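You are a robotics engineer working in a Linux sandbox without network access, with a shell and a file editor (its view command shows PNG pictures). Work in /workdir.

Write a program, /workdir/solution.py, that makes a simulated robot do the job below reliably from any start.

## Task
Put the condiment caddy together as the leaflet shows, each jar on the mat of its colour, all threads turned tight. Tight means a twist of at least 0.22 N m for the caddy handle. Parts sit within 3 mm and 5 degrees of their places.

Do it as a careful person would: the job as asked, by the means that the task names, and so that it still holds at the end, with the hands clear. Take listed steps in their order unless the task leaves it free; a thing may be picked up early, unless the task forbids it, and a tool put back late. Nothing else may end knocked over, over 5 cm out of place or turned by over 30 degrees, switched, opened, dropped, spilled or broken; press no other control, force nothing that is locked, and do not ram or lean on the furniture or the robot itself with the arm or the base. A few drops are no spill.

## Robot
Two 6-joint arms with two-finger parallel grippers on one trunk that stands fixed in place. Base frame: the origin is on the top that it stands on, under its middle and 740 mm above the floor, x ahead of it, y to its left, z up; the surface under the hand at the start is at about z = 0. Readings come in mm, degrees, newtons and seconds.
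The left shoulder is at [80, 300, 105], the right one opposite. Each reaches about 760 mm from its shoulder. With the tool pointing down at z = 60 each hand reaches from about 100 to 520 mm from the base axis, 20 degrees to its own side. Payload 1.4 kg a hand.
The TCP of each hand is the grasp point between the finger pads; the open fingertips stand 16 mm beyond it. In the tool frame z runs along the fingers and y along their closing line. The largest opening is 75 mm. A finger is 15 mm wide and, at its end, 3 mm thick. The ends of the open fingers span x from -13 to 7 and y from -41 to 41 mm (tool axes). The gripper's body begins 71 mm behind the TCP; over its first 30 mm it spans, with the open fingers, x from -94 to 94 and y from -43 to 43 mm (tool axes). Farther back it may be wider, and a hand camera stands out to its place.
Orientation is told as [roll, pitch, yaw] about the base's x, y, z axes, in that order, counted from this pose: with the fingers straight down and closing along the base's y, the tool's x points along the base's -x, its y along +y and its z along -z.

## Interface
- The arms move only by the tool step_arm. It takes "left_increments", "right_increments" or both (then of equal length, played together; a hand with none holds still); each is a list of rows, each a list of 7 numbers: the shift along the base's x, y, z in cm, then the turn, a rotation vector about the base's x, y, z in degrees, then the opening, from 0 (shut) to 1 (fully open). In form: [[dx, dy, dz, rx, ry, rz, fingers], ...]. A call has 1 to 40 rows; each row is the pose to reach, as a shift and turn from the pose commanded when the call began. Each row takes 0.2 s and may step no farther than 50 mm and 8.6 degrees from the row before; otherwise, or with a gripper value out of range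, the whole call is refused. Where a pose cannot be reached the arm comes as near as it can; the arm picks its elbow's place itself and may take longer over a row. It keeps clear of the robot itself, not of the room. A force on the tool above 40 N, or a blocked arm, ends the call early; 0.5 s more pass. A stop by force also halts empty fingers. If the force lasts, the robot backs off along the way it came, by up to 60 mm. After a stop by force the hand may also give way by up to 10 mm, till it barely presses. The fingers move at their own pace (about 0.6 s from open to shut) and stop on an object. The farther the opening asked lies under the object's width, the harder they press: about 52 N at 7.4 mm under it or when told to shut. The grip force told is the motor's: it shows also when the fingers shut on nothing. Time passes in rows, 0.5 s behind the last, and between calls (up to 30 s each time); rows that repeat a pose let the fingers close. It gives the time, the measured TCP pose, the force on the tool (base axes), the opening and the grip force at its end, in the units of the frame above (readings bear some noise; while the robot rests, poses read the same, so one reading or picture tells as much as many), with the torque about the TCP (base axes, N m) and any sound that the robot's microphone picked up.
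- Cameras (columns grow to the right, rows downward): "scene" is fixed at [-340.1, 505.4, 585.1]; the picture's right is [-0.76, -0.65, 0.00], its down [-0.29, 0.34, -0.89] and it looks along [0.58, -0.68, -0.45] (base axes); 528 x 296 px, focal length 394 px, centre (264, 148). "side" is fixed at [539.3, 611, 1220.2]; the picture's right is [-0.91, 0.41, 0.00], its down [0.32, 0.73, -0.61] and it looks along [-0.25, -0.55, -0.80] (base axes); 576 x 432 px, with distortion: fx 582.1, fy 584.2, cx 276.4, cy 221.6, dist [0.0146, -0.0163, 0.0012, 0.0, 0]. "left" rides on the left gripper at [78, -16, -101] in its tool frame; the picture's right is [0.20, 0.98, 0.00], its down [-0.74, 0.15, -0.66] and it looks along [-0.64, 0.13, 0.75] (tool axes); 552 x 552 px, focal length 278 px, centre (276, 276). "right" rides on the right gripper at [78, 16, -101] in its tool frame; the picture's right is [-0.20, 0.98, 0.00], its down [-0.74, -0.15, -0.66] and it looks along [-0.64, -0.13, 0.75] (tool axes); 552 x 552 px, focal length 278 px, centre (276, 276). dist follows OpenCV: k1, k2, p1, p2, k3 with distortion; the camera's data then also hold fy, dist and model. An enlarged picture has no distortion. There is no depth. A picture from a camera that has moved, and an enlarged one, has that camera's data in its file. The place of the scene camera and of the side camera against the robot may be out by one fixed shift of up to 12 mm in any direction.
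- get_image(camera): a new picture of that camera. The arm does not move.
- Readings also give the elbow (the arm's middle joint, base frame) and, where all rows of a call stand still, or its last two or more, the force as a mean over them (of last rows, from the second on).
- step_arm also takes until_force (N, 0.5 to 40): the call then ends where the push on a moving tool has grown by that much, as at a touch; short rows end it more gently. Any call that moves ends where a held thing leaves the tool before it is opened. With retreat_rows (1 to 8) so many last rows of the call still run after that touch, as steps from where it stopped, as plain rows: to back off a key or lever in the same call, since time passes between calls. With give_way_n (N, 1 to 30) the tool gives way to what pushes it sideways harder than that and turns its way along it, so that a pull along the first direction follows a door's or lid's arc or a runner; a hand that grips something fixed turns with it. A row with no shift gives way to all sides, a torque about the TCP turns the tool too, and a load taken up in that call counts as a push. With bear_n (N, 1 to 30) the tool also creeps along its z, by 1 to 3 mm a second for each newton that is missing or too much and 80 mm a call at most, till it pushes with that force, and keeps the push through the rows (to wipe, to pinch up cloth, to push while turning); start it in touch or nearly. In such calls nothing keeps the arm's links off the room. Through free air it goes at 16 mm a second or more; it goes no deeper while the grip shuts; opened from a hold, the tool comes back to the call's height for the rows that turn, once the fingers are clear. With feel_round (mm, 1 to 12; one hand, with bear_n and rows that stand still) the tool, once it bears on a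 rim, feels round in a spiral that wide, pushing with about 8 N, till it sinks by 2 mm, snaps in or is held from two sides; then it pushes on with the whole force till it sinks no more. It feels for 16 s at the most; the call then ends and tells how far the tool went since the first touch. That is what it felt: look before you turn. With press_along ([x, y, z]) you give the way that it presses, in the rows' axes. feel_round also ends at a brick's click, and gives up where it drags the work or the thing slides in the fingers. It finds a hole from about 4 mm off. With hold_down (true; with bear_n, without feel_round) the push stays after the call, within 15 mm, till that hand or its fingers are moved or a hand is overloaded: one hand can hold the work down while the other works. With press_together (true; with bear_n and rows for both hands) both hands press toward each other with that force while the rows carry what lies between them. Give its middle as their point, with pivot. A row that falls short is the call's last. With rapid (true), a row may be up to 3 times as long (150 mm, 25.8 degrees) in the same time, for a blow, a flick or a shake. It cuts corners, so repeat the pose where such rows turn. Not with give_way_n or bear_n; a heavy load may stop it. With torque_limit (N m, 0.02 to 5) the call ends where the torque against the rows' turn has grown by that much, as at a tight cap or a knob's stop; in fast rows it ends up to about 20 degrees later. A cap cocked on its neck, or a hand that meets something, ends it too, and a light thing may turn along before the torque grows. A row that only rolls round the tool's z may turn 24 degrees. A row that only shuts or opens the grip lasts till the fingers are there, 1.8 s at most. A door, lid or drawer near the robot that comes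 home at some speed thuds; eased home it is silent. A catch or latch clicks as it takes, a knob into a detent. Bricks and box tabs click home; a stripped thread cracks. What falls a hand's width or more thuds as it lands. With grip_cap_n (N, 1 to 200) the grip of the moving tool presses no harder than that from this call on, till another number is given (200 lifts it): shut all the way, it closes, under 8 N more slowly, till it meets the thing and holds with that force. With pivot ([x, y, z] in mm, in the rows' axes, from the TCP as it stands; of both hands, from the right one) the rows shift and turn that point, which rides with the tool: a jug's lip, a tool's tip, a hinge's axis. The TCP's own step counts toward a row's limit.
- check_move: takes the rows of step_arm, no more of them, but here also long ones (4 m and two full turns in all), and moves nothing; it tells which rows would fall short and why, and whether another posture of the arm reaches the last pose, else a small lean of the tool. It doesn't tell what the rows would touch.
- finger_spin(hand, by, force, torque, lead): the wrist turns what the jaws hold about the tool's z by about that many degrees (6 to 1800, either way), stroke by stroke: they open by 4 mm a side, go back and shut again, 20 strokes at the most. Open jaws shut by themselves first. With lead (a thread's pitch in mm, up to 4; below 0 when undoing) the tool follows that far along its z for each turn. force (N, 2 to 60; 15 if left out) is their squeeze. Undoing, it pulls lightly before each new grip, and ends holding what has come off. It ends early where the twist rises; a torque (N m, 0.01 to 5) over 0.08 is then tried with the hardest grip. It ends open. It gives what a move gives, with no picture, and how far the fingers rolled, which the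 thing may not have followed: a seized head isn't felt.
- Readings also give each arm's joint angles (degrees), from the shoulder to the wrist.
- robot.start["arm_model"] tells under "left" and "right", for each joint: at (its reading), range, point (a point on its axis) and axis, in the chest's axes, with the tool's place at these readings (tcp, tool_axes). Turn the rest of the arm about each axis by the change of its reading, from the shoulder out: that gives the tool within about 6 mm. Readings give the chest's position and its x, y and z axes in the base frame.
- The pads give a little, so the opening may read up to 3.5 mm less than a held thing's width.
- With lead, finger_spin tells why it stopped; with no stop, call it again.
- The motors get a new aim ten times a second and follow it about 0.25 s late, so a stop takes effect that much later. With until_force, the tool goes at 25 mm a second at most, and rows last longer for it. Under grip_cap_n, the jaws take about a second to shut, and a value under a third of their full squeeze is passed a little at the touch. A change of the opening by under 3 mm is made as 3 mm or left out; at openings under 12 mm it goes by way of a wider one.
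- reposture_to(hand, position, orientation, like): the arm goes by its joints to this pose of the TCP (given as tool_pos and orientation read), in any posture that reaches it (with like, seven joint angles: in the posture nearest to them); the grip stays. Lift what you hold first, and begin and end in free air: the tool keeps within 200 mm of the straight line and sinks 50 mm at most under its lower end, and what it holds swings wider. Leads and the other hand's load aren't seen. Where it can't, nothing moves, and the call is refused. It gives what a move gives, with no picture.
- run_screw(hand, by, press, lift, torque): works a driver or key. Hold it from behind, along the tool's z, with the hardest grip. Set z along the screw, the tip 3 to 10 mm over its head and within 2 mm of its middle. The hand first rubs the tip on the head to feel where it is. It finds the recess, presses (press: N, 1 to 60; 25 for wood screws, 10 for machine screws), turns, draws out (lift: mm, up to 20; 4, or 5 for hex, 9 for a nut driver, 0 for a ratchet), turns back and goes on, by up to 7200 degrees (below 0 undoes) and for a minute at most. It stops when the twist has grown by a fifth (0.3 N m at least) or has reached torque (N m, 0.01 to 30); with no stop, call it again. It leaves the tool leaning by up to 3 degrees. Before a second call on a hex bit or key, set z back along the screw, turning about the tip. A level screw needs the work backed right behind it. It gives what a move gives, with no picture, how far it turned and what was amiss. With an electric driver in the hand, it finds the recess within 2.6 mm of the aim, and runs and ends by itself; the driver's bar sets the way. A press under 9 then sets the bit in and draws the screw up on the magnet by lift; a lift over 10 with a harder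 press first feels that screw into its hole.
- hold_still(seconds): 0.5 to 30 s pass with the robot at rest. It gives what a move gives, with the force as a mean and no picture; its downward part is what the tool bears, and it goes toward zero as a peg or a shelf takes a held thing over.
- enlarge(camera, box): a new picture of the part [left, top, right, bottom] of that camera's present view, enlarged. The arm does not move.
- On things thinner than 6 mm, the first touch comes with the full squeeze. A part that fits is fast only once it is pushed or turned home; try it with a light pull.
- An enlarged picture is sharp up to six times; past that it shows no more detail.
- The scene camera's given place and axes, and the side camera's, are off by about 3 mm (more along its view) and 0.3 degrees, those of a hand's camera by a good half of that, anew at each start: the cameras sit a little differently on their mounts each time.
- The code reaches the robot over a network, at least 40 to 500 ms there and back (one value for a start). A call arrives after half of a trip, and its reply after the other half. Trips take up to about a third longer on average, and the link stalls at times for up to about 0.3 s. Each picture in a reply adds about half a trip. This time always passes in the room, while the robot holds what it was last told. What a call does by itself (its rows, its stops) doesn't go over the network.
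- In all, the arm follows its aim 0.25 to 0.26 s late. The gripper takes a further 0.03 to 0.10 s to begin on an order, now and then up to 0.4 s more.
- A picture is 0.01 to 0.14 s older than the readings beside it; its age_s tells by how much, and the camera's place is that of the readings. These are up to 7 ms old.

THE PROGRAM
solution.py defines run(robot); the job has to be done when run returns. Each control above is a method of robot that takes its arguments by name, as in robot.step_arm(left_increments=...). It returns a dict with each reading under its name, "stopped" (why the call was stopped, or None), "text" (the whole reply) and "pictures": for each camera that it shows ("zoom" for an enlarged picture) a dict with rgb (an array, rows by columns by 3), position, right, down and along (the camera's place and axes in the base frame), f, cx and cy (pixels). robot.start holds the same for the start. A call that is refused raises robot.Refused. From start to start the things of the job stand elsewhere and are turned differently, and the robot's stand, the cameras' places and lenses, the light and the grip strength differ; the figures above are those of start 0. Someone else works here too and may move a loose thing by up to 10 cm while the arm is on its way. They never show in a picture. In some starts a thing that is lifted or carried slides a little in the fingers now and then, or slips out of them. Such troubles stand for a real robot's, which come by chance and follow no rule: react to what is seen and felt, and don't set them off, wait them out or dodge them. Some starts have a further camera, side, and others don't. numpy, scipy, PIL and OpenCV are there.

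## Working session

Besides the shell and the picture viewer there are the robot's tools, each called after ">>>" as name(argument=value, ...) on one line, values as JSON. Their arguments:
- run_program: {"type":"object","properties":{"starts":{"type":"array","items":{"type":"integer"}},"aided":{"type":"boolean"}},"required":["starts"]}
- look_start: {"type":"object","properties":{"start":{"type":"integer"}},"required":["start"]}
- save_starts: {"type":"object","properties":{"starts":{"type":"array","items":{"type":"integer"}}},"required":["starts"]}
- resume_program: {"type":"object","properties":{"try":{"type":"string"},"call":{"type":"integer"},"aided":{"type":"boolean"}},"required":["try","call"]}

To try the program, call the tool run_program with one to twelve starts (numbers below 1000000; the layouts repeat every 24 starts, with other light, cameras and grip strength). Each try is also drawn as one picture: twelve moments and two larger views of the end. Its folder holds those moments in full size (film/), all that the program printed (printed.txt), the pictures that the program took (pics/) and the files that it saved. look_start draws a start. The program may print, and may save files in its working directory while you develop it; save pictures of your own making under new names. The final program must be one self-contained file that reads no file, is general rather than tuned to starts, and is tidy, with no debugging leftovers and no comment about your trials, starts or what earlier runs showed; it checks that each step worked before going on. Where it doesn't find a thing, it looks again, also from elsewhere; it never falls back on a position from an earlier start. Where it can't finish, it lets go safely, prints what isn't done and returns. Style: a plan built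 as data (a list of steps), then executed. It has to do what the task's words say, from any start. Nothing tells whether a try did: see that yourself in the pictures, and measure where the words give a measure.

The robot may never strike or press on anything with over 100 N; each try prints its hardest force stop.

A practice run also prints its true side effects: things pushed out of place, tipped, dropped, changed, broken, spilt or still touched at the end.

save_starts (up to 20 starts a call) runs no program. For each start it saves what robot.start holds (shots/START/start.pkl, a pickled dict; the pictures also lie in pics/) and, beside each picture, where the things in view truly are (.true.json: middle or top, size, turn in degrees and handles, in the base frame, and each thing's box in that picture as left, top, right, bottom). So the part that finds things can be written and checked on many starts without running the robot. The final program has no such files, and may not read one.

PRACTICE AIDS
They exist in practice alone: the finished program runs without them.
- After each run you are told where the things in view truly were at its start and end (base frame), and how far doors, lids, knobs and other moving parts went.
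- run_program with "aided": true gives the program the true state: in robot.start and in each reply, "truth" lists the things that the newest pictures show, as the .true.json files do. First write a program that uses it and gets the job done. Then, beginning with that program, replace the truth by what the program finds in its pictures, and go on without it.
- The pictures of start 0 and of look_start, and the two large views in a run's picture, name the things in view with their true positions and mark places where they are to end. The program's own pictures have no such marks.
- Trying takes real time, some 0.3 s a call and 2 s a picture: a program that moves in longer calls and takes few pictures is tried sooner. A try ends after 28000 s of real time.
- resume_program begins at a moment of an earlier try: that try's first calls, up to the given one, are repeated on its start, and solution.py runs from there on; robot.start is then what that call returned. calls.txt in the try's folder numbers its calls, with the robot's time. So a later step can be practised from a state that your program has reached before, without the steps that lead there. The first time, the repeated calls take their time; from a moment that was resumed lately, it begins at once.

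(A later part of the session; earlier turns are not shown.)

View /workdir/pics/m1.png

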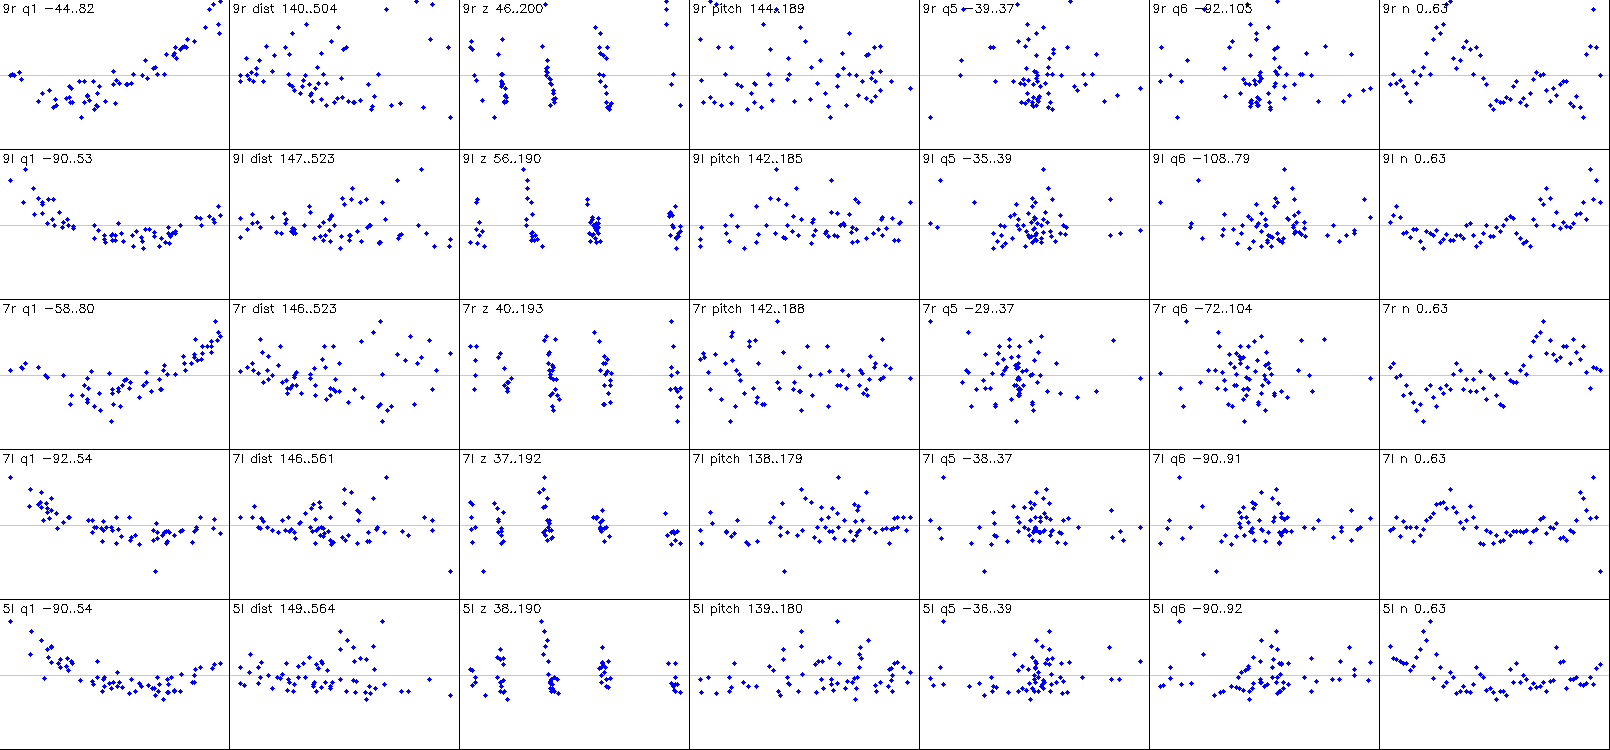

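```bash
cd /workdir && ls && wc -l src/* && cat build.sh && cat src/a_geometry.py src/b_things.py
```

```text
__pycache__
bak
build.sh
cal1.py
cal2.py
cal3.py
dev
exp.py
lib
pics
runs
shots
solution.py
src
start0
tr.py
  181 src/a_geometry.py
  148 src/b_things.py
  280 src/c_vision.py
  133 src/d_arm.py
   92 src/e_survey.py
  250 src/f_planning.py
  194 src/g_bench.py
  343 src/h_job.py
 1621 total
#!/bin/bash
cd /workdir; cat src/*.py > solution.py; if [ -n "$1" ]; then cat dev/rec.py "$@" >> solution.py; fi; python3 -m py_compile solution.py
"""Assemble the condiment caddy as its leaflet shows.

The hand cameras survey the table, both arms are calibrated on the caddy's base, and then PLAN is
carried out step by step.  Every part is located by fitting its edges in a picture: before it is
taken, while it is held and after it has been put down.  Units are mm, degrees and newtons.
"""
import functools
import itertools
import math
from dataclasses import dataclass, replace

import cv2
import numpy as np
from scipy import fft
from scipy.optimize import least_squares
from scipy.spatial import ConvexHull

# ---------------------------------------------------------------- poses (4 x 4 matrices)

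X, Y, Z = np.eye(3)
FINGERS_DOWN = np.diag([-1.0, 1.0, -1.0, 1.0])


class Trouble(Exception):
    """An action did not work out."""


def shift(x, y=None, z=None):
    x, y, z = x if y is None else (x, y, z)
    return np.array([[1.0, 0, 0, x], [0, 1.0, 0, y], [0, 0, 1.0, z], [0, 0, 0, 1.0]])


def turn(axis, degrees=1.0):
    """A turn about an axis, by so many degrees times the axis' length."""
    x, y, z = axis.tolist()
    length = math.hypot(x, y, z) or 1e-12
    x, y, z, angle = x / length, y / length, z / length, math.radians(degrees * length)
    c, s, v = math.cos(angle), math.sin(angle), 1 - math.cos(angle)
    return np.array([[c + x * x * v, x * y * v - z * s, x * z * v + y * s, 0.0],
                     [x * y * v + z * s, c + y * y * v, y * z * v - x * s, 0.0],
                     [x * z * v - y * s, y * z * v + x * s, c + z * z * v, 0.0], [0.0, 0.0, 0.0, 1.0]])


def nudge(six):
    """The pose that a shift and a rotation vector describe."""
    T = turn(six[3:])
    T[:3, 3] = six[:3]
    return T


def rotation_vector(R):
    axis = np.array([R[2, 1] - R[1, 2], R[0, 2] - R[2, 0], R[1, 0] - R[0, 1]]) / 2
    sine = np.linalg.norm(axis)
    return axis * math.degrees(math.atan2(sine, (R.trace() - 1) / 2)) / max(sine, 1e-12)


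def as_six(T):
    return np.concatenate([T[:3, 3], rotation_vector(T[:3, :3])])


def inverse(T):
    return np.linalg.inv(T)


def carried(T, points):
    return np.asarray(points, float) @ T[:3, :3].T + T[:3, 3]


def step_between(A, B):
    """Shift and rotation vector, in the base's axes, that lead from pose A to pose B."""
    return np.concatenate([B[:3, 3] - A[:3, 3], rotation_vector(B[:3, :3] @ A[:3, :3].T)])


def stepped(T, six):
    """The pose that a shift and a turn about its own origin, both in the base's axes, make of T."""
    result = turn(six[3:]) @ T
    result[:3, 3] = T[:3, 3] + six[:3]
    return result


def line(A, B, count):
    """Poses on the straight way from A (left out) to B."""
    six = step_between(A, B)
    return [stepped(A, six * k / count) for k in range(1, count + 1)]


def raised(T, height):
    return shift(0, 0, height) @ T


def standing(x, y, z=0.0, yaw=0.0):
    return shift(x, y, z) @ turn(Z, yaw)


def tool_pose(point, yaw, tilt):
    """Tool at a point, its camera looking toward yaw, its fingers tilted forward from straight down."""
    return shift(point) @ turn(Z, yaw) @ turn(Y, -tilt) @ FINGERS_DOWN


def heading(vector):
    return math.degrees(math.atan2(vector[1], vector[0]))


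def lean(T):
    return math.degrees(math.acos(np.clip(T[2, 2], -1, 1)))


def wrapped(angle, period=360):
    return (angle + period / 2) % period - period / 2


def apart(A, B):
    """Level distance between two poses."""
    return math.hypot(*(A[:2, 3] - B[:2, 3]))


def unit(vectors):
    return vectors / np.maximum(np.linalg.norm(vectors, axis=-1, keepdims=True), 1e-9)


# ---------------------------------------------------------------- the arms' build

SIDES = {"left": 1, "right": -1}
SHOULDER_OUT, UPPER_ARM, FOREARM, ELBOW_ZERO, WRIST = 20.0, 264.0, 252.2, 13.76, 73.94
WRIST_TO_TCP = np.array([44.0, 0.0, 166.4])
JOINT_LOW = np.array([-140.0, -60.0, 25.0, -88.0, -88.0, -118.0])
JOINT_HIGH = np.array([140.0, 110.0, 170.0, 88.0, 88.0, 118.0])
FULL_OPENING = 75.0
HOME = np.array([0.0, 25.0, 76.0, 80.0, 0.0, 0.0])


def arm_root(side):
    return np.array([60.0, 300.0 * side, 105.2])


def slack(q):
    """How far the joints are from the ends of their ranges."""
    return np.minimum(q - JOINT_LOW, JOINT_HIGH - q).min()


def forward(side, q):
    """Tool pose for the joints: swing, shoulder, elbow, wrist pitch, wrist yaw, roll."""
    upper, fore, wrist = np.radians([q[1], q[1] + q[2] - ELBOW_ZERO, q[1] + q[2] + q[3]])
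    out = SHOULDER_OUT + UPPER_ARM * math.sin(upper) + FOREARM * math.sin(fore) + WRIST * math.sin(wrist)
    up = UPPER_ARM * math.cos(upper) + FOREARM * math.cos(fore) + WRIST * math.cos(wrist)
    return (shift(arm_root(side)) @ turn(Z, q[0]) @ shift(out, 0, up) @ turn(Y, math.degrees(wrist))
            @ turn(X, q[4]) @ turn(Z, q[5]) @ shift(WRIST_TO_TCP))


def backward(side, T):
    """Joints for a tool pose, or None where the arm is too short."""
    centre = T[:3, 3] - T[:3, :3] @ WRIST_TO_TCP - arm_root(side)
    swing = heading(centre)
    R = turn(Z, -swing)[:3, :3] @ T[:3, :3]
    pitch = math.atan2(R[0, 2], R[2, 2])
    out = math.hypot(centre[0], centre[1]) - SHOULDER_OUT - WRIST * math.sin(pitch)
    up = centre[2] - WRIST * math.cos(pitch)
    cosine = (out ** 2 + up ** 2 - UPPER_ARM ** 2 - FOREARM ** 2) / (2 * UPPER_ARM * FOREARM)
    if abs(cosine) > 1:
        return None
    bend = math.acos(cosine)
    shoulder = math.atan2(out, up) - math.atan2(FOREARM * math.sin(bend), UPPER_ARM + FOREARM * cosine)
    q = np.degrees([0, shoulder, bend, pitch - shoulder - bend, -math.asin(R[1, 2]), math.atan2(R[1, 0], R[1, 1])])
    return wrapped(q + [swing, 0, ELBOW_ZERO, -ELBOW_ZERO, 0, 0])


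# An arm's errors: joint zeros (6), sag per N m (3), shift of its foot (3), seat of its camera (6).
ERROR_MEAN = np.r_[np.zeros(6), 0.04, 0.08, 0.25, np.zeros(9)]
ERROR_SPREAD = np.r_[0.6, 0.6, 0.8, 3, 3, 3, 0.015, 0.08, 0.15, 20, 20, 20, 1.2, 1.2, 1.2, 0.15, 0.15, 0.15]


def joint_errors(errors, q):
    """How far the joints truly are from their readings: by their zeros, and by the torque of the arm's weight."""
    wrist = 1.3 * math.sin(math.radians(q[1] + q[2] + q[3]))
    elbow = wrist + 4.8 * math.sin(math.radians(q[1] + q[2] - ELBOW_ZERO))
    shoulder = elbow + 8.1 * math.sin(math.radians(q[1]))
    return errors[:6] + [0, errors[6] * shoulder, errors[7] * elbow, errors[8] * wrist, 0, 0]


def true_tool(side, errors, q):
    return shift(errors[9:12]) @ forward(side, q + joint_errors(errors, q))


# ---------------------------------------------------------------- what the things look like

TABLE, STONE, WOOD, BRASS = (152, 126, 82), (107, 109, 102), (138, 102, 72), (155, 122, 56)
GOLD, DARK, WHITE, STEEL, GLASS = (190, 166, 98), (42, 33, 24), (220, 218, 207), (130, 127, 120), (120, 112, 100)
WALNUT = (98, 64, 42)
MATS = {"green": ((-44, 44), (104, 174, 72)), "brown": ((44, 44), (155, 103, 62)),
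        "red": ((-44, -44), (196, 68, 54)), "white": ((44, -44), WHITE)}
CONTENTS = {"green": (144, 164, 84), "brown": (128, 84, 58), "red": (165, 64, 51), "white": (220, 217, 200)}
SIDE_SOCKETS = [(82, 0), (0, 82), (0, -82), (-82, 0)]
CORNER_SOCKETS = [(82, 82), (82, -82), (-82, 82), (-82, -82)]
RACK_HOLES = [shift(-90 + 42 * k, y, 8) for y in (24, -24) for k in range(4)]
BASE_TOP, ROD_TOP, PLATE_SEAT, PLATE_TOP, RACK_TOP = 22.0, 83.0, 48.0, 7.0, 28.0


class Solid:
    """A convex piece of a thing.  Without a colour it is an obstacle that pictures do not show."""

    def __init__(self, corners, colour=None, bores=()):
        self.corners, self.colour, self.bores = np.array(corners, float), colour, bores
        self.planes = np.unique(ConvexHull(self.corners).equations.round(5), axis=0)
        self.middle = (self.corners.min(0) + self.corners.max(0)) / 2
        self.half = self.corners.max(0) - self.middle
        self.flat = self.half[2] < 0.5
        self.radius = np.linalg.norm(self.corners - self.middle, axis=1).max()

    def distance(self, points):
        return (points @ self.planes[:, :3].T + self.planes[:, 3]).max(-1)

    def hit(self, eye, rays):
        """How far each ray from the eye goes before it meets the piece."""
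        depth = np.full(len(rays), np.inf)
        offset = self.middle - eye
        near = np.flatnonzero(offset @ offset - (rays @ offset) ** 2 < self.radius ** 2)
        rays = rays[near]
        speed = rays @ self.planes[:, :3].T + 1e-12
        reach = -(self.planes[:, :3] @ eye + self.planes[:, 3]) / speed
        enter = np.where(speed < 0, reach, 0).max(1)
        leave = np.where(speed > 0, reach, 1e5).min(1)
        met = enter < leave
        for x, y, radius in self.bores:
            ends = eye[:2] + rays[:, :2] * np.array([enter, leave])[..., None]
            met &= np.linalg.norm(ends - (x, y), axis=-1).max(0) > radius
        depth[near[met]] = enter[met]
        return depth


def circle(radius, z, at=(0, 0), count=32):
    angles = np.arange(count) * 2 * math.pi / count
    return np.c_[at[0] + radius * np.cos(angles), at[1] + radius * np.sin(angles), np.full(count, z)]


def lathe(colour, *profile, at=(0, 0)):
    """A round piece, given by (radius, height) pairs."""
    return Solid(np.concatenate([circle(radius, z, at) for radius, z in profile]), colour)


def spot(colour, radius, z, at):
    return lathe(colour, (radius, z - 0.1), (radius, z), at=at)


def block(colour, xs, ys, zs, bores=()):
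    return Solid(list(itertools.product(xs, ys, zs)), colour, bores)


def capsule(start, end, radius):
    ball = radius * 1.1 * unit(np.array([p for p in itertools.product((-1, 0, 1), repeat=3) if any(p)]))
    return Solid(np.r_[ball + start, ball + end])


ROUND = 15


def turned(span, step, rest=np.eye(4)):
    return [turn(Z, yaw) @ rest for yaw in range(0, span, step)]


@dataclass(eq=False)
class Kind:
    """A sort of thing."""
    name: str
    solids: list
    rests: dict         # the poses in which it can rest on the table, by the height at which they show best
    grip: float = 0.0   # how far down on it the fingertips reach
    width: float = 0.0  # how wide it is there
    spin: int = ROUND   # a turn by this angle about its axis changes nothing
    faces: tuple = (0,)  # the yaws from which it sits well in the fingers


UPRIGHT = [np.eye(4)]
BASE = Kind("base", [
    block(STONE, (-100, 100), (-100, 100), (0, BASE_TOP)),
    *[spot(colour, 29.1, BASE_TOP + 0.3, at) for at, colour in MATS.values()],
    *[spot(GOLD, 9.6, BASE_TOP + 0.2, at) for at in SIDE_SOCKETS + CORNER_SOCKETS],
    *[spot(DARK, 6.45, BASE_TOP + 0.3, at) for at in SIDE_SOCKETS + CORNER_SOCKETS],
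    lathe(BRASS, (4, BASE_TOP), (4, ROD_TOP))], {BASE_TOP: turned(360, 10)}, spin=360)
PLATE = Kind("ring plate", [
    block(WOOD, (-94.3, 94.3), (-94.3, 94.3), (0, PLATE_TOP),
          [(*at, 27.45) for at, _ in MATS.values()] + [(*at, 6.5) for at in SIDE_SOCKETS + CORNER_SOCKETS]),
    lathe(GOLD, (11.5, PLATE_TOP), (11.5, 23)), spot(DARK, 5, 23.1, (0, 0))],
    {PLATE_TOP: turned(90, 6)}, 9, 23, 90, (0, 22.5, 45, 67.5))
RACK = Kind("rack", [
    block(WOOD, (-112, 112), (-42, 42), (0, RACK_TOP)), spot(DARK, 13, RACK_TOP + 0.1, (88, 0)),
    *[spot(DARK, 7, RACK_TOP + 0.1, hole[:2, 3]) for hole in RACK_HOLES]], {RACK_TOP: turned(360, 6)}, spin=360)
LEAFLET = Kind("leaflet", [Solid([(x, y, z) for y in (-210, 210) for x, z in ((-100, 0), (0, 280), (100, 0))], WHITE)],
               {0: turned(180, 6)}, spin=180)
PILLAR = Kind("pillar", [
    lathe(BRASS, (3.5, 0), (5, 2.5), (5, 9)), lathe(BRASS, (9, 9), (9, 35)), lathe(BRASS, (5, 35), (5, 41.5), (3.5, 44))],
    {20: UPRIGHT, 10: turned(180, 15, shift(-22, 0, 9) @ turn(Y, 90))}, 15, 18)
LID = Kind("lid", [
    lathe(WHITE, (18, 0), (21.5, 3), (21.5, 6.5)), lathe(WHITE, (26.5, 6.5), (26.5, 8.7), (8, 14)),
    lathe(WOOD, (6, 14), (8, 17), (8, 28), (6, 30))], {12: UPRIGHT}, 16, 16)
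JARS = {name: Kind(name + " jar", [lathe(GLASS, (26.2, 0.7), (26.2, 22)), lathe(colour, (23.3, 22), (23.3, 54)),
                                   lathe(None, (26, 0), (26, 70))], {50: UPRIGHT}, 43, 52)
        for name, colour in CONTENTS.items()}
HANDLE = Kind("handle", [
    lathe(BRASS, (11.5, 0), (11.5, 18), (6, 26)), lathe(BRASS, (6, 26), (6, 88)),
    lathe(WOOD, (14, 88), (17, 91), (17, 111), (14, 114))],
    {14: turned(360, 10, shift(-57, 0, 11.5) @ turn(Y, 86.6)), 110: UPRIGHT}, 88, 34)
SPOON = Kind("spoon", [
    lathe(WALNUT, (3.5, 0), (5, 2), (5, 83), (3.5, 85)),
    Solid([(10.8 * x, y, 105 + 15.5 * z) for size, y in ((1, -1), (0.85, 2), (0.5, 4.5)) for x, z, _ in circle(size, 0, count=20)],
          STEEL)], {5: turned(360, 10, shift(-60, 0, 5) @ turn(Y, 90))}, 88, 22, 360, (90, 270))
TRUNK = Kind("trunk", [
    lathe(None, (52, 0), (50, 110)), capsule((0, 0, 100), (-100, 0, 700), 30),
    *[block(None, (24, 100), (y - 102, y + 102), (0, 12)) for y in (-300, 300)],
    *[lathe(None, (48, 0), (48, 140), at=(60, y)) for y in (-300, 300)]], {})


@dataclass(eq=False)
class Thing:
    kind: Kind
    pose: np.ndarray

    def pieces(self):
        return [(self.pose, solid) for solid in self.kind.solids]


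@functools.lru_cache(None)
def hand_solids(width, side):
    """Fingers, palm, wrist and camera, in the tool's frame."""
    section = [(16, -5, 7, 3), (-9, -25, 7, 10), (-35, -45, 8, 17), (-54, -95, 7, 23)]
    fingers = [Solid([(x, sign * (width / 2 + y), z) for z, back, front, thick in pair
                      for x in (back, front) for y in (0, thick)])
               for sign in (-1, 1) for pair in zip(section, section[1:])]
    return (*fingers, block(None, (-92, 0), (-44, 44), (-86, -58)), lathe(None, (30, -170), (30, -86), at=(-44, 0)),
            block(None, (64, 100), (-16 * side - 16, -16 * side + 16), (-130, -98)))
```

```bash
cd /workdir && cat src/c_vision.py src/d_arm.py
```

```text
# ---------------------------------------------------------------- pictures

def tone(rgb):
    """Brightness (played down) and two colour ratios, which shadows leave alone."""
    red, green, blue = np.moveaxis(np.log(np.asarray(rgb, np.float32) + 5), -1, 0)
    return np.stack([0.25 * green, 1.5 * (red - green), green - blue], -1)


def evened(tones):
    """Take the light's strength and cast out of a picture, going by the bare table in it."""
    small = cv2.resize(tones, None, fx=0.125, fy=0.125, interpolation=cv2.INTER_AREA) - tone(TABLE)
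    weights = np.exp(-np.square(small[..., 1:] / 0.1).sum(-1, keepdims=True))
    sums = np.dstack([small * weights, weights])
    sums = cv2.GaussianBlur(sums, (0, 0), 3) + 0.03 * sums.mean((0, 1))
    return tones - cv2.resize(sums[..., :3] / (sums[..., 3:] + 1e-4), tones.shape[1::-1])


def sample(image, pixels):
    """An image's values at a table of (column, row) places."""
    return cv2.remap(image, (pixels - 0.5).astype(np.float32), None, cv2.INTER_LINEAR, borderMode=cv2.BORDER_REPLICATE)


def trace(pieces, eye, rays):
    """For each ray the number of the first piece that it meets (-1: none), and how far off that is."""
    first, depth = np.full(len(rays), -1), np.full(len(rays), np.inf)
    for number, (pose, solid) in enumerate(pieces):
        met = solid.hit((eye - pose[:3, 3]) @ pose[:3, :3], rays @ pose[:3, :3])
        first[met < depth] = number
        depth = np.minimum(depth, met)
    return first, depth


@dataclass
class Outline:
    """Points on a thing's edges (in its frame), their outward directions in a picture and the change of tone there."""
    points: np.ndarray
    normals: np.ndarray
    contrast: np.ndarray
    share: float


class View:
    """A hand camera's picture, with the posture that it was taken in."""

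    def __init__(self, arm, picture):
        self.arm, self.q = arm, arm.q
        axes, _, mirror = np.linalg.svd(np.array([picture["right"], picture["down"], picture["along"]], float).T)
        given = shift(picture["position"])
        given[:3, :3] = axes @ mirror
        self.mount = inverse(arm.reading) @ given
        self.focal, self.centre = picture["f"], np.array([picture["cx"], picture["cy"]])
        self.rgb = cv2.GaussianBlur(picture["rgb"].astype(np.float32), (0, 0), 0.6)
        self.tone = evened(tone(cv2.GaussianBlur(self.rgb, (0, 0), 0.7)))
        self.clear = np.zeros(self.rgb.shape[:2], np.float32)
        self.clear[4:-4, 4:-4] = 1
        self.camera = self.mount
        for solid in hand_solids(round(arm.width), arm.side)[:-1]:
            hull = cv2.convexHull(self.pixels(solid.corners).astype(np.int32))
            cv2.fillConvexPoly(self.clear, hull, 0)
            cv2.polylines(self.clear, [hull], True, 0, 7)
        self.camera = self.camera_with(arm.errors)

    def camera_with(self, errors):
        return true_tool(self.arm.side, errors, self.q) @ self.mount @ nudge(errors[12:])

    def local(self, points):
        return (points - self.camera[:3, 3]) @ self.camera[:3, :3]

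    def pixels(self, points):
        local = self.local(points)
        return self.centre + self.focal * local[..., :2] / np.maximum(local[..., 2:], 20)

    def rays(self, pixels):
        return unit(np.c_[(pixels - self.centre) / self.focal, np.ones(len(pixels))]) @ self.camera[:3, :3].T

    def shows(self, points):
        return (sample(self.clear, self.pixels(points)[None])[0] > 0.9) & (self.local(points)[:, 2] > 20)

    def outline(self, thing, others=(), spacing=3.0):
        """The edges of a thing that this picture should show."""
        pieces = [piece for each in (thing, *others) for piece in each.pieces() if piece[1].colour]
        points, normals, owners = [], [], []
        for number, solid in enumerate(solid for solid in thing.kind.solids if solid.colour):
            flat = self.pixels(carried(thing.pose, solid.corners)).astype(np.float32)
            loops = [(solid.corners[cv2.convexHull(flat, returnPoints=False)[:, 0]], 1)]
            loops += [(circle(radius, z, at), -1) for *at, radius in solid.bores for z in solid.corners[[0, -1], 2]]
            for loop, outward in loops:
                loop = np.r_[loop, loop[:1]]
                flat = self.pixels(carried(thing.pose, loop))
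                runs = np.diff(flat, axis=0)
                way = np.r_[0, np.cumsum(np.linalg.norm(runs, axis=1) + 1e-6)]
                count = int(np.clip(way[-1] / spacing, 8, 100))
                marks = (np.arange(count) + 0.5) * way[-1] / count
                outward *= np.sign(cv2.contourArea(flat.astype(np.float32), True))
                points.append(np.array([np.interp(marks, way, column) for column in loop.T]).T)
                normals.append(unit(runs[np.searchsorted(way, marks) - 1])[:, ::-1] * (outward, -outward))
                owners += [number] * count
        points, normals = np.concatenate(points), np.concatenate(normals)
        places = carried(thing.pose, points)
        pixels, eye = self.pixels(places), self.camera[:3, 3]
        inner, _ = trace(pieces, eye, self.rays(pixels - 0.7 * normals))
        outer, depth = trace(pieces, eye, self.rays(pixels + 1.5 * normals))
        tones = tone([solid.colour for _, solid in pieces] + [TABLE])
        contrast = tones[inner] - tones[outer]
        kept = ((inner == owners) & (depth > np.linalg.norm(places - eye, axis=1) - 5)
                & (np.linalg.norm(contrast, axis=1) > 0.12))
        shown = kept & self.shows(places)
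        return Outline(points[shown], normals[shown], contrast[shown], shown.sum() / max(kept.sum(), 1))

    def response(self, outline, pixels):
        """How well the change of tone at these places (..., point, 2) agrees with an outline's, from 0 to 1."""
        change = sample(self.tone, pixels - 1.5 * outline.normals) - sample(self.tone, pixels + 1.5 * outline.normals)
        along = (change * unit(outline.contrast)).sum(-1)
        return along / (np.abs(along) + 0.35 * np.linalg.norm(outline.contrast, axis=1))

    def edges(self, outline, pose, reach):
        """The edge nearest each point of an outline: where it is, and how clearly it shows."""
        pixels = self.pixels(carried(pose, outline.points))
        offsets = np.arange(-reach, reach + 0.1, 0.5)
        response = self.response(outline, pixels + offsets[:, None, None] * outline.normals)
        best = np.argmax(response * (1 - 0.25 * (offsets[:, None] / reach) ** 2), axis=0)
        pixels = pixels + offsets[best, None] * outline.normals
        offsets = np.arange(-2, 2.1, 0.5)
        profile = sample(self.rgb, pixels + offsets[:, None, None] * outline.normals)
        slope = np.maximum((np.diff(profile, axis=0) * unit(profile[-1] - profile[0])).sum(-1), 1e-3) ** 2
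        pixels = pixels + ((offsets[1:] - 0.25) @ slope / slope.sum(0))[:, None] * outline.normals
        return pixels, np.clip((response.max(0) - 0.2) / 0.3, 0, 1)


# ---------------------------------------------------------------- fitting a thing to pictures

ON_TABLE = np.array([20, 20, 1.0, 0.3, 0.3, 10])
ANYHOW = np.array([40, 40, 40, 6, 6, 10])
EDGE_ERROR, SWELL = 1.5, 0.7
FREEDOMS = ("x", "y", "z", "roll", "pitch", "yaw")


@dataclass
class Fit:
    pose: np.ndarray
    quality: float
    information: np.ndarray


def fit(views, thing, others=(), spread=ON_TABLE, reaches=(5, 3, 2), frame=None):
    """Move a thing's model onto its edges.  It may differ by about `spread` from its pose, in the axes of `frame`.

    All edges together may lie about SWELL pixels outside the outline without that moving the model.
    """
    frame = shift(thing.pose[:3, 3]) if frame is None else frame
    pose = thing.pose
    prior = np.diag(1.0 / np.square(spread))
    if thing.kind.spin == ROUND:
        axis = pose[:3, 2] @ frame[:3, :3]
        prior[3:, 3:] += 100 * np.outer(axis, axis)
    swell = 0.0
    for reach in reaches:
        found = []
        for view in views:
            outline = view.outline(Thing(thing.kind, pose), others)
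            if len(outline.points) >= 8:
                found.append((view, outline, *view.edges(outline, pose, reach)))
        if not found:
            return Fit(thing.pose, 0.0, prior)
        clearness = np.concatenate([each[3] for each in found])
        for scale in np.array([1, 0.7, 0.5, 0.4]) * reach:
            misses, slopes = map(np.concatenate, zip(*(edge_misses(*each[:3], pose, frame) for each in found)))
            weights = clearness / (1 + ((misses - swell) / scale) ** 2) ** 2 / EDGE_ERROR ** 2
            shares = weights / (weights.sum() + SWELL ** -2)
            weighted = (slopes - shares @ slopes) * weights[:, None]
            information = weighted.T @ slopes + prior
            moved = as_six(inverse(frame) @ pose @ inverse(thing.pose) @ frame)
            step = np.linalg.solve(information, misses @ weighted - prior @ moved)
            swell = np.clip(shares @ (misses - slopes @ step), -SWELL, SWELL)
            pose = frame @ nudge(moved + step) @ inverse(frame) @ thing.pose
    return Fit(pose, float(np.mean(clearness * (np.abs(misses - swell) < 1.3))), information)


def edge_misses(view, outline, edges, pose, frame):
    """How far (px) the edges lie outside the outline, and how the outline follows a shift and turn in a frame."""
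    places = carried(pose, outline.points)
    local = view.local(places)
    outward = np.c_[outline.normals, -(outline.normals * local[:, :2]).sum(1) / local[:, 2]]
    outward = view.focal * outward / local[:, 2:] @ view.camera[:3, :3].T @ frame[:3, :3]
    levers = carried(inverse(frame), places)
    return (((edges - view.pixels(places)) * outline.normals).sum(1),
            np.c_[outward, np.radians(np.cross(levers, outward))])


def scan(view, thing, others, frame, spans):
    """The pose at which a thing's outline agrees best with a picture, among shifts and turns in a frame's axes.

    `spans` gives the values to try for some of x, y, z, roll, pitch and yaw.
    """
    outline = view.outline(thing, others, 4.0)
    if len(outline.points) == 0:
        return thing.pose
    moves = np.array(list(itertools.product(*(spans.get(name, [0]) for name in FREEDOMS))), float)
    poses = frame @ np.array([nudge(move) for move in moves]) @ inverse(frame) @ thing.pose
    places = outline.points @ poses[:, :3, :3].transpose(0, 2, 1) + poses[:, None, :3, 3]
    return poses[np.argmax(view.response(outline, view.pixels(places)).mean(1) - 3e-3 * np.linalg.norm(moves, axis=1))]


def refit(view, thing, others, spread, frame, scans):
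    """Fit a thing where it is thought to be, or farther off if one of some scans clearly shows it better there."""
    best = fit([view], thing, others, spread, (3, 2), frame)
    for spans in scans:
        if best.quality < 0.85:
            guess = scan(view, Thing(thing.kind, best.pose), others, frame, spans)
            far = fit([view], Thing(thing.kind, guess), others, spread, (3, 2), frame)
            best = far if far.quality > best.quality + 0.12 else best
    return best


# ---------------------------------------------------------------- searching the table

TABLE_AREA = np.array([[-20.0, -860.0], [700.0, 860.0]])


def plan_view(views, level, cell, known):
    """The tones that the pictures show on a level plane over the table; NaN where none of them does."""
    xs, ys = (np.arange(low, high, cell) for low, high in TABLE_AREA.T)
    places = np.stack(np.meshgrid(xs, ys, [level], indexing="ij"), -1)[:, :, 0]
    layers = []
    for view in views:
        pixels = view.pixels(places)
        steep = unit(view.camera[:3, 3] - places)[..., 2] > 0.55
        shown = (sample(view.clear, pixels) > 0.9) & steep & (view.local(places)[..., 2] > 20)
        layers.append(np.where(shown[..., None], sample(view.tone, pixels), np.nan))
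    layers = np.sort(layers, axis=0)
    count = np.isfinite(layers).sum(0, keepdims=True)
    plan = (np.take_along_axis(layers, (count - 1) // 2, 0) + np.take_along_axis(layers, count // 2, 0))[0] / 2
    for pose, solid in (piece for thing in known for piece in thing.pieces()):
        corners = (carried(pose, solid.corners)[:, :2] - TABLE_AREA[0]) / cell
        cv2.fillConvexPoly(plan, cv2.convexHull(corners[:, ::-1].round().astype(np.int32)), tone(TABLE).tolist())
    return plan


@functools.lru_cache(None)
def stencils(kind, level, cell):
    """For each resting pose of a kind: where its colours, and the table around it, lie as seen from above."""
    size = max(np.linalg.norm(carried(kind.rests[level][0], solid.corners)[:, :2], axis=1).max() for solid in kind.solids)
    ticks = np.arange(-(size // cell) - 5, size // cell + 6) * cell
    rays = unit(np.array([(x, y, -2e4) for x in ticks for y in ticks]))
    result = []
    for rest in kind.rests[level]:
        pieces = [(rest, solid) for solid in kind.solids if solid.colour]
        first = trace(pieces, 2e4 * Z, rays)[0].reshape(len(ticks), -1)
        masks = {TABLE: cv2.dilate(np.float32(first >= 0), np.ones((9, 9))) * (first < 0)}
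        for number, (_, solid) in enumerate(pieces):
            masks[solid.colour] = masks.get(solid.colour, 0) + np.float32(first == number)
        masks = {colour: mask / math.sqrt(mask.sum()) for colour, mask in masks.items() if mask.sum() >= 6}
        total = sum(mask.sum() for mask in masks.values())
        result.append({colour: mask / total for colour, mask in masks.items()})
    return result


def sightings(views, kind, level, known, count):
    """The likeliest poses of a kind of thing, as seen from above, each with its likeness."""
    cell = 6.0 if kind in (BASE, LEAFLET) else 3.0
    plan = plan_view(views, level, cell, known)
    margin = len(stencils(kind, level, cell)[0][TABLE]) // 2
    size = [fft.next_fast_len(length + margin, True) for length in plan.shape[:2]]
    likeness = {}
    for colour in set().union(*stencils(kind, level, cell)) - {TABLE}:
        misfit = np.square(plan - tone(colour)).sum(-1) / max(np.square(tone(colour) - tone(TABLE)).sum(), 0.06)
        likeness[colour] = np.clip(1 - misfit, 0, 1)
    likeness[TABLE] = 0.6 * (1 - np.max(list(likeness.values()), axis=0))
    spectra = {colour: fft.rfft2(np.nan_to_num(each, nan=0.2), size) for colour, each in likeness.items()}
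    scores = np.array([fft.irfft2(sum(spectra[colour] * fft.rfft2(mask[::-1, ::-1], size) for colour, mask in masks.items()),
                                  size)[margin:, margin:] for masks in stencils(kind, level, cell)])
    best, found = scores.max(0), []
    for _ in range(count):
        row, column = np.unravel_index(best.argmax(), best.shape)
        x, y = TABLE_AREA[0] + cell * np.array([row, column])
        found.append((best[row, column], shift(x, y, 0) @ kind.rests[level][scores[:, row, column].argmax()]))
        cv2.circle(best, (int(column), int(row)), int(24 / cell), 0, -1)
    return found


# ---------------------------------------------------------------- one arm with its camera

FRICTION_LAG = np.array([0.2, 0.2, 0.26, 0.26, 0.14, 0.14])
GENTLE = 12.0


class Arm:
    """Poses that go in and out are true ones; joints are as the motors read them."""

    def __init__(self, robot, name):
        self.robot, self.name, self.side = robot, name, SIDES[name]
        self.errors = ERROR_MEAN.copy()
        self.drag = np.zeros(6)
        self.load = None
        self.hold = np.eye(4)
        self.failures = []
        self.read(robot.start)
        self.opening = self.width

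    def read(self, reply):
        roll, pitch, yaw = reply[self.name + "_orientation"]
        self.reading = (shift(reply[self.name + "_tool_pos"]) @ turn(Z, yaw) @ turn(Y, pitch) @ turn(X, roll)
                        @ FINGERS_DOWN)
        q = backward(self.side, self.reading)
        self.q = self.q if q is None else q
        self.width = reply[self.name + "_grip_width"]
        self.force = np.array(reply[self.name + "_contact_force"])
        self.torque = np.array(reply[self.name + "_wrist_torque"])
        if self.load:
            self.load.pose = self.tool @ self.hold

    def tool_at(self, q):
        return true_tool(self.side, self.errors, q)

    @property
    def tool(self):
        return self.tool_at(self.q)

    def solve(self, T, margin=1.0):
        """Joints that bring the tool to a pose, or None if they are not within their ranges."""
        q = backward(self.side, shift(-self.errors[9:12]) @ T)
        if q is None:
            return None
        q = q - joint_errors(self.errors, q)
        return q if slack(q) > margin else None

    def solve_leaning(self, T, most=30):
        """Like solve, but the fingers may lean away from the arm's foot, which lets the hand go higher."""
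        away = heading(T[:3, 3] - T[:3, :3] @ WRIST_TO_TCP - arm_root(self.side))
        leaning = np.r_[0, 0, 0, -turn(Z, away)[:3, 1]]
        for extra in range(0, most + 1, 2):
            q = self.solve(stepped(T, extra * leaning), 2.0)
            if q is not None:
                return q
        return None

    def play(self, joints, openings=None, **options):
        """Run through postures, one a row.  Returns whether a stop that was asked for has ended that early."""
        openings = [self.opening] * len(joints) if openings is None else openings
        origin, drag, aims = self.reading, self.drag, []
        for before, q in zip([self.q, *joints], joints):
            drag = np.clip(drag + 0.7 * (q - before), -FRICTION_LAG, FRICTION_LAG)
            aims.append(q + drag - self.drag)
        self.drag = drag
        for first in range(0, len(joints), 40):
            poses = [forward(self.side, q) for q in aims[first:first + 40]]
            rows = [[*(step_between(origin, T) * [0.1, 0.1, 0.1, 1, 1, 1]).tolist(), float(opening) / FULL_OPENING]
                    for T, opening in zip(poses, openings[first:])]
            try:
                reply = self.robot.step_arm(**{self.name + "_increments": rows}, **options)
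            except self.robot.Refused as refusal:
                raise Trouble(f"the {self.name} arm refused a move: {refusal}")
            self.read(reply)
            self.opening = rows[-1][6] * FULL_OPENING
            if reply["stopped"] and options:
                return True
            if reply["stopped"]:
                raise Trouble(f"the {self.name} arm was stopped: {reply['stopped']}")
            origin = poses[-1]
        return False

    def sweep(self, postures, pace=40.0, **options):
        """Go through postures, easing in and out, at up to pace mm a row."""
        way = np.array([self.q, *postures])
        fine = np.concatenate([way[:1]] + [np.linspace(a, b, 9)[1:] for a, b in zip(way, way[1:])])
        poses = [forward(self.side, q) for q in fine]
        steps = np.array([step_between(A, B) for A, B in zip(poses, poses[1:])])
        rows = np.maximum(np.linalg.norm(steps[:, :3], axis=1) / pace, np.linalg.norm(steps[:, 3:], axis=1) / 7.5)
        rows = np.r_[0, np.cumsum(rows + 1e-6)]
        k = np.arange(1, math.ceil(rows[-1]) + 3)
        marks = np.cumsum(np.minimum(np.minimum(k, k[::-1]), 3))
        marks = marks * rows[-1] / marks[-1]
        return self.play(np.array([np.interp(marks, rows, joint) for joint in fine.T]).T, **options)

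    def straight(self, goal):
        """Postures on the straight way of the tool to a pose."""
        postures = [self.solve(T, 0.3) for T in line(self.tool, goal, 4)]
        if any(q is None for q in postures):
            raise Trouble(f"the {self.name} arm cannot reach a pose on its way")
        return postures

    def slide(self, goal, pace=12.0, **options):
        return self.sweep(self.straight(goal), pace, **options)

    def glide(self, poses):
        """Go through those of some poses that can be reached, leaning where need be."""
        postures = [q for q in map(self.solve_leaning, poses) if q is not None]
        if postures:
            self.sweep(postures, 15)

    def rise(self, height):
        self.glide([raised(self.tool, part) for part in np.linspace(0, height, 5)[1:]])

    def lower(self, goal, press=0.0):
        """Go down to a pose, and aim `press` below it.  Returns how far short of the pose the tool stays."""
        self.slide(raised(goal, -press), 5, until_force=GENTLE)
        return self.tool[2, 3] - goal[2, 3]

    def settle(self, goal, within=0.7):
        """Correct what the joints' friction leaves over."""
        for _ in range(4):
            if np.linalg.norm(step_between(self.tool, goal)[:3] * [1, 1, 0.4]) < within:
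                return
            self.play(self.straight(goal)[-1:] * 2)

    def grip(self, opening, **options):
        self.play([self.q] * 2, [opening] * 2, **options)
        self.drag = self.drag / 2

    def look(self):
        return View(self, self.robot.get_image(camera=self.name)["pictures"][self.name])
```

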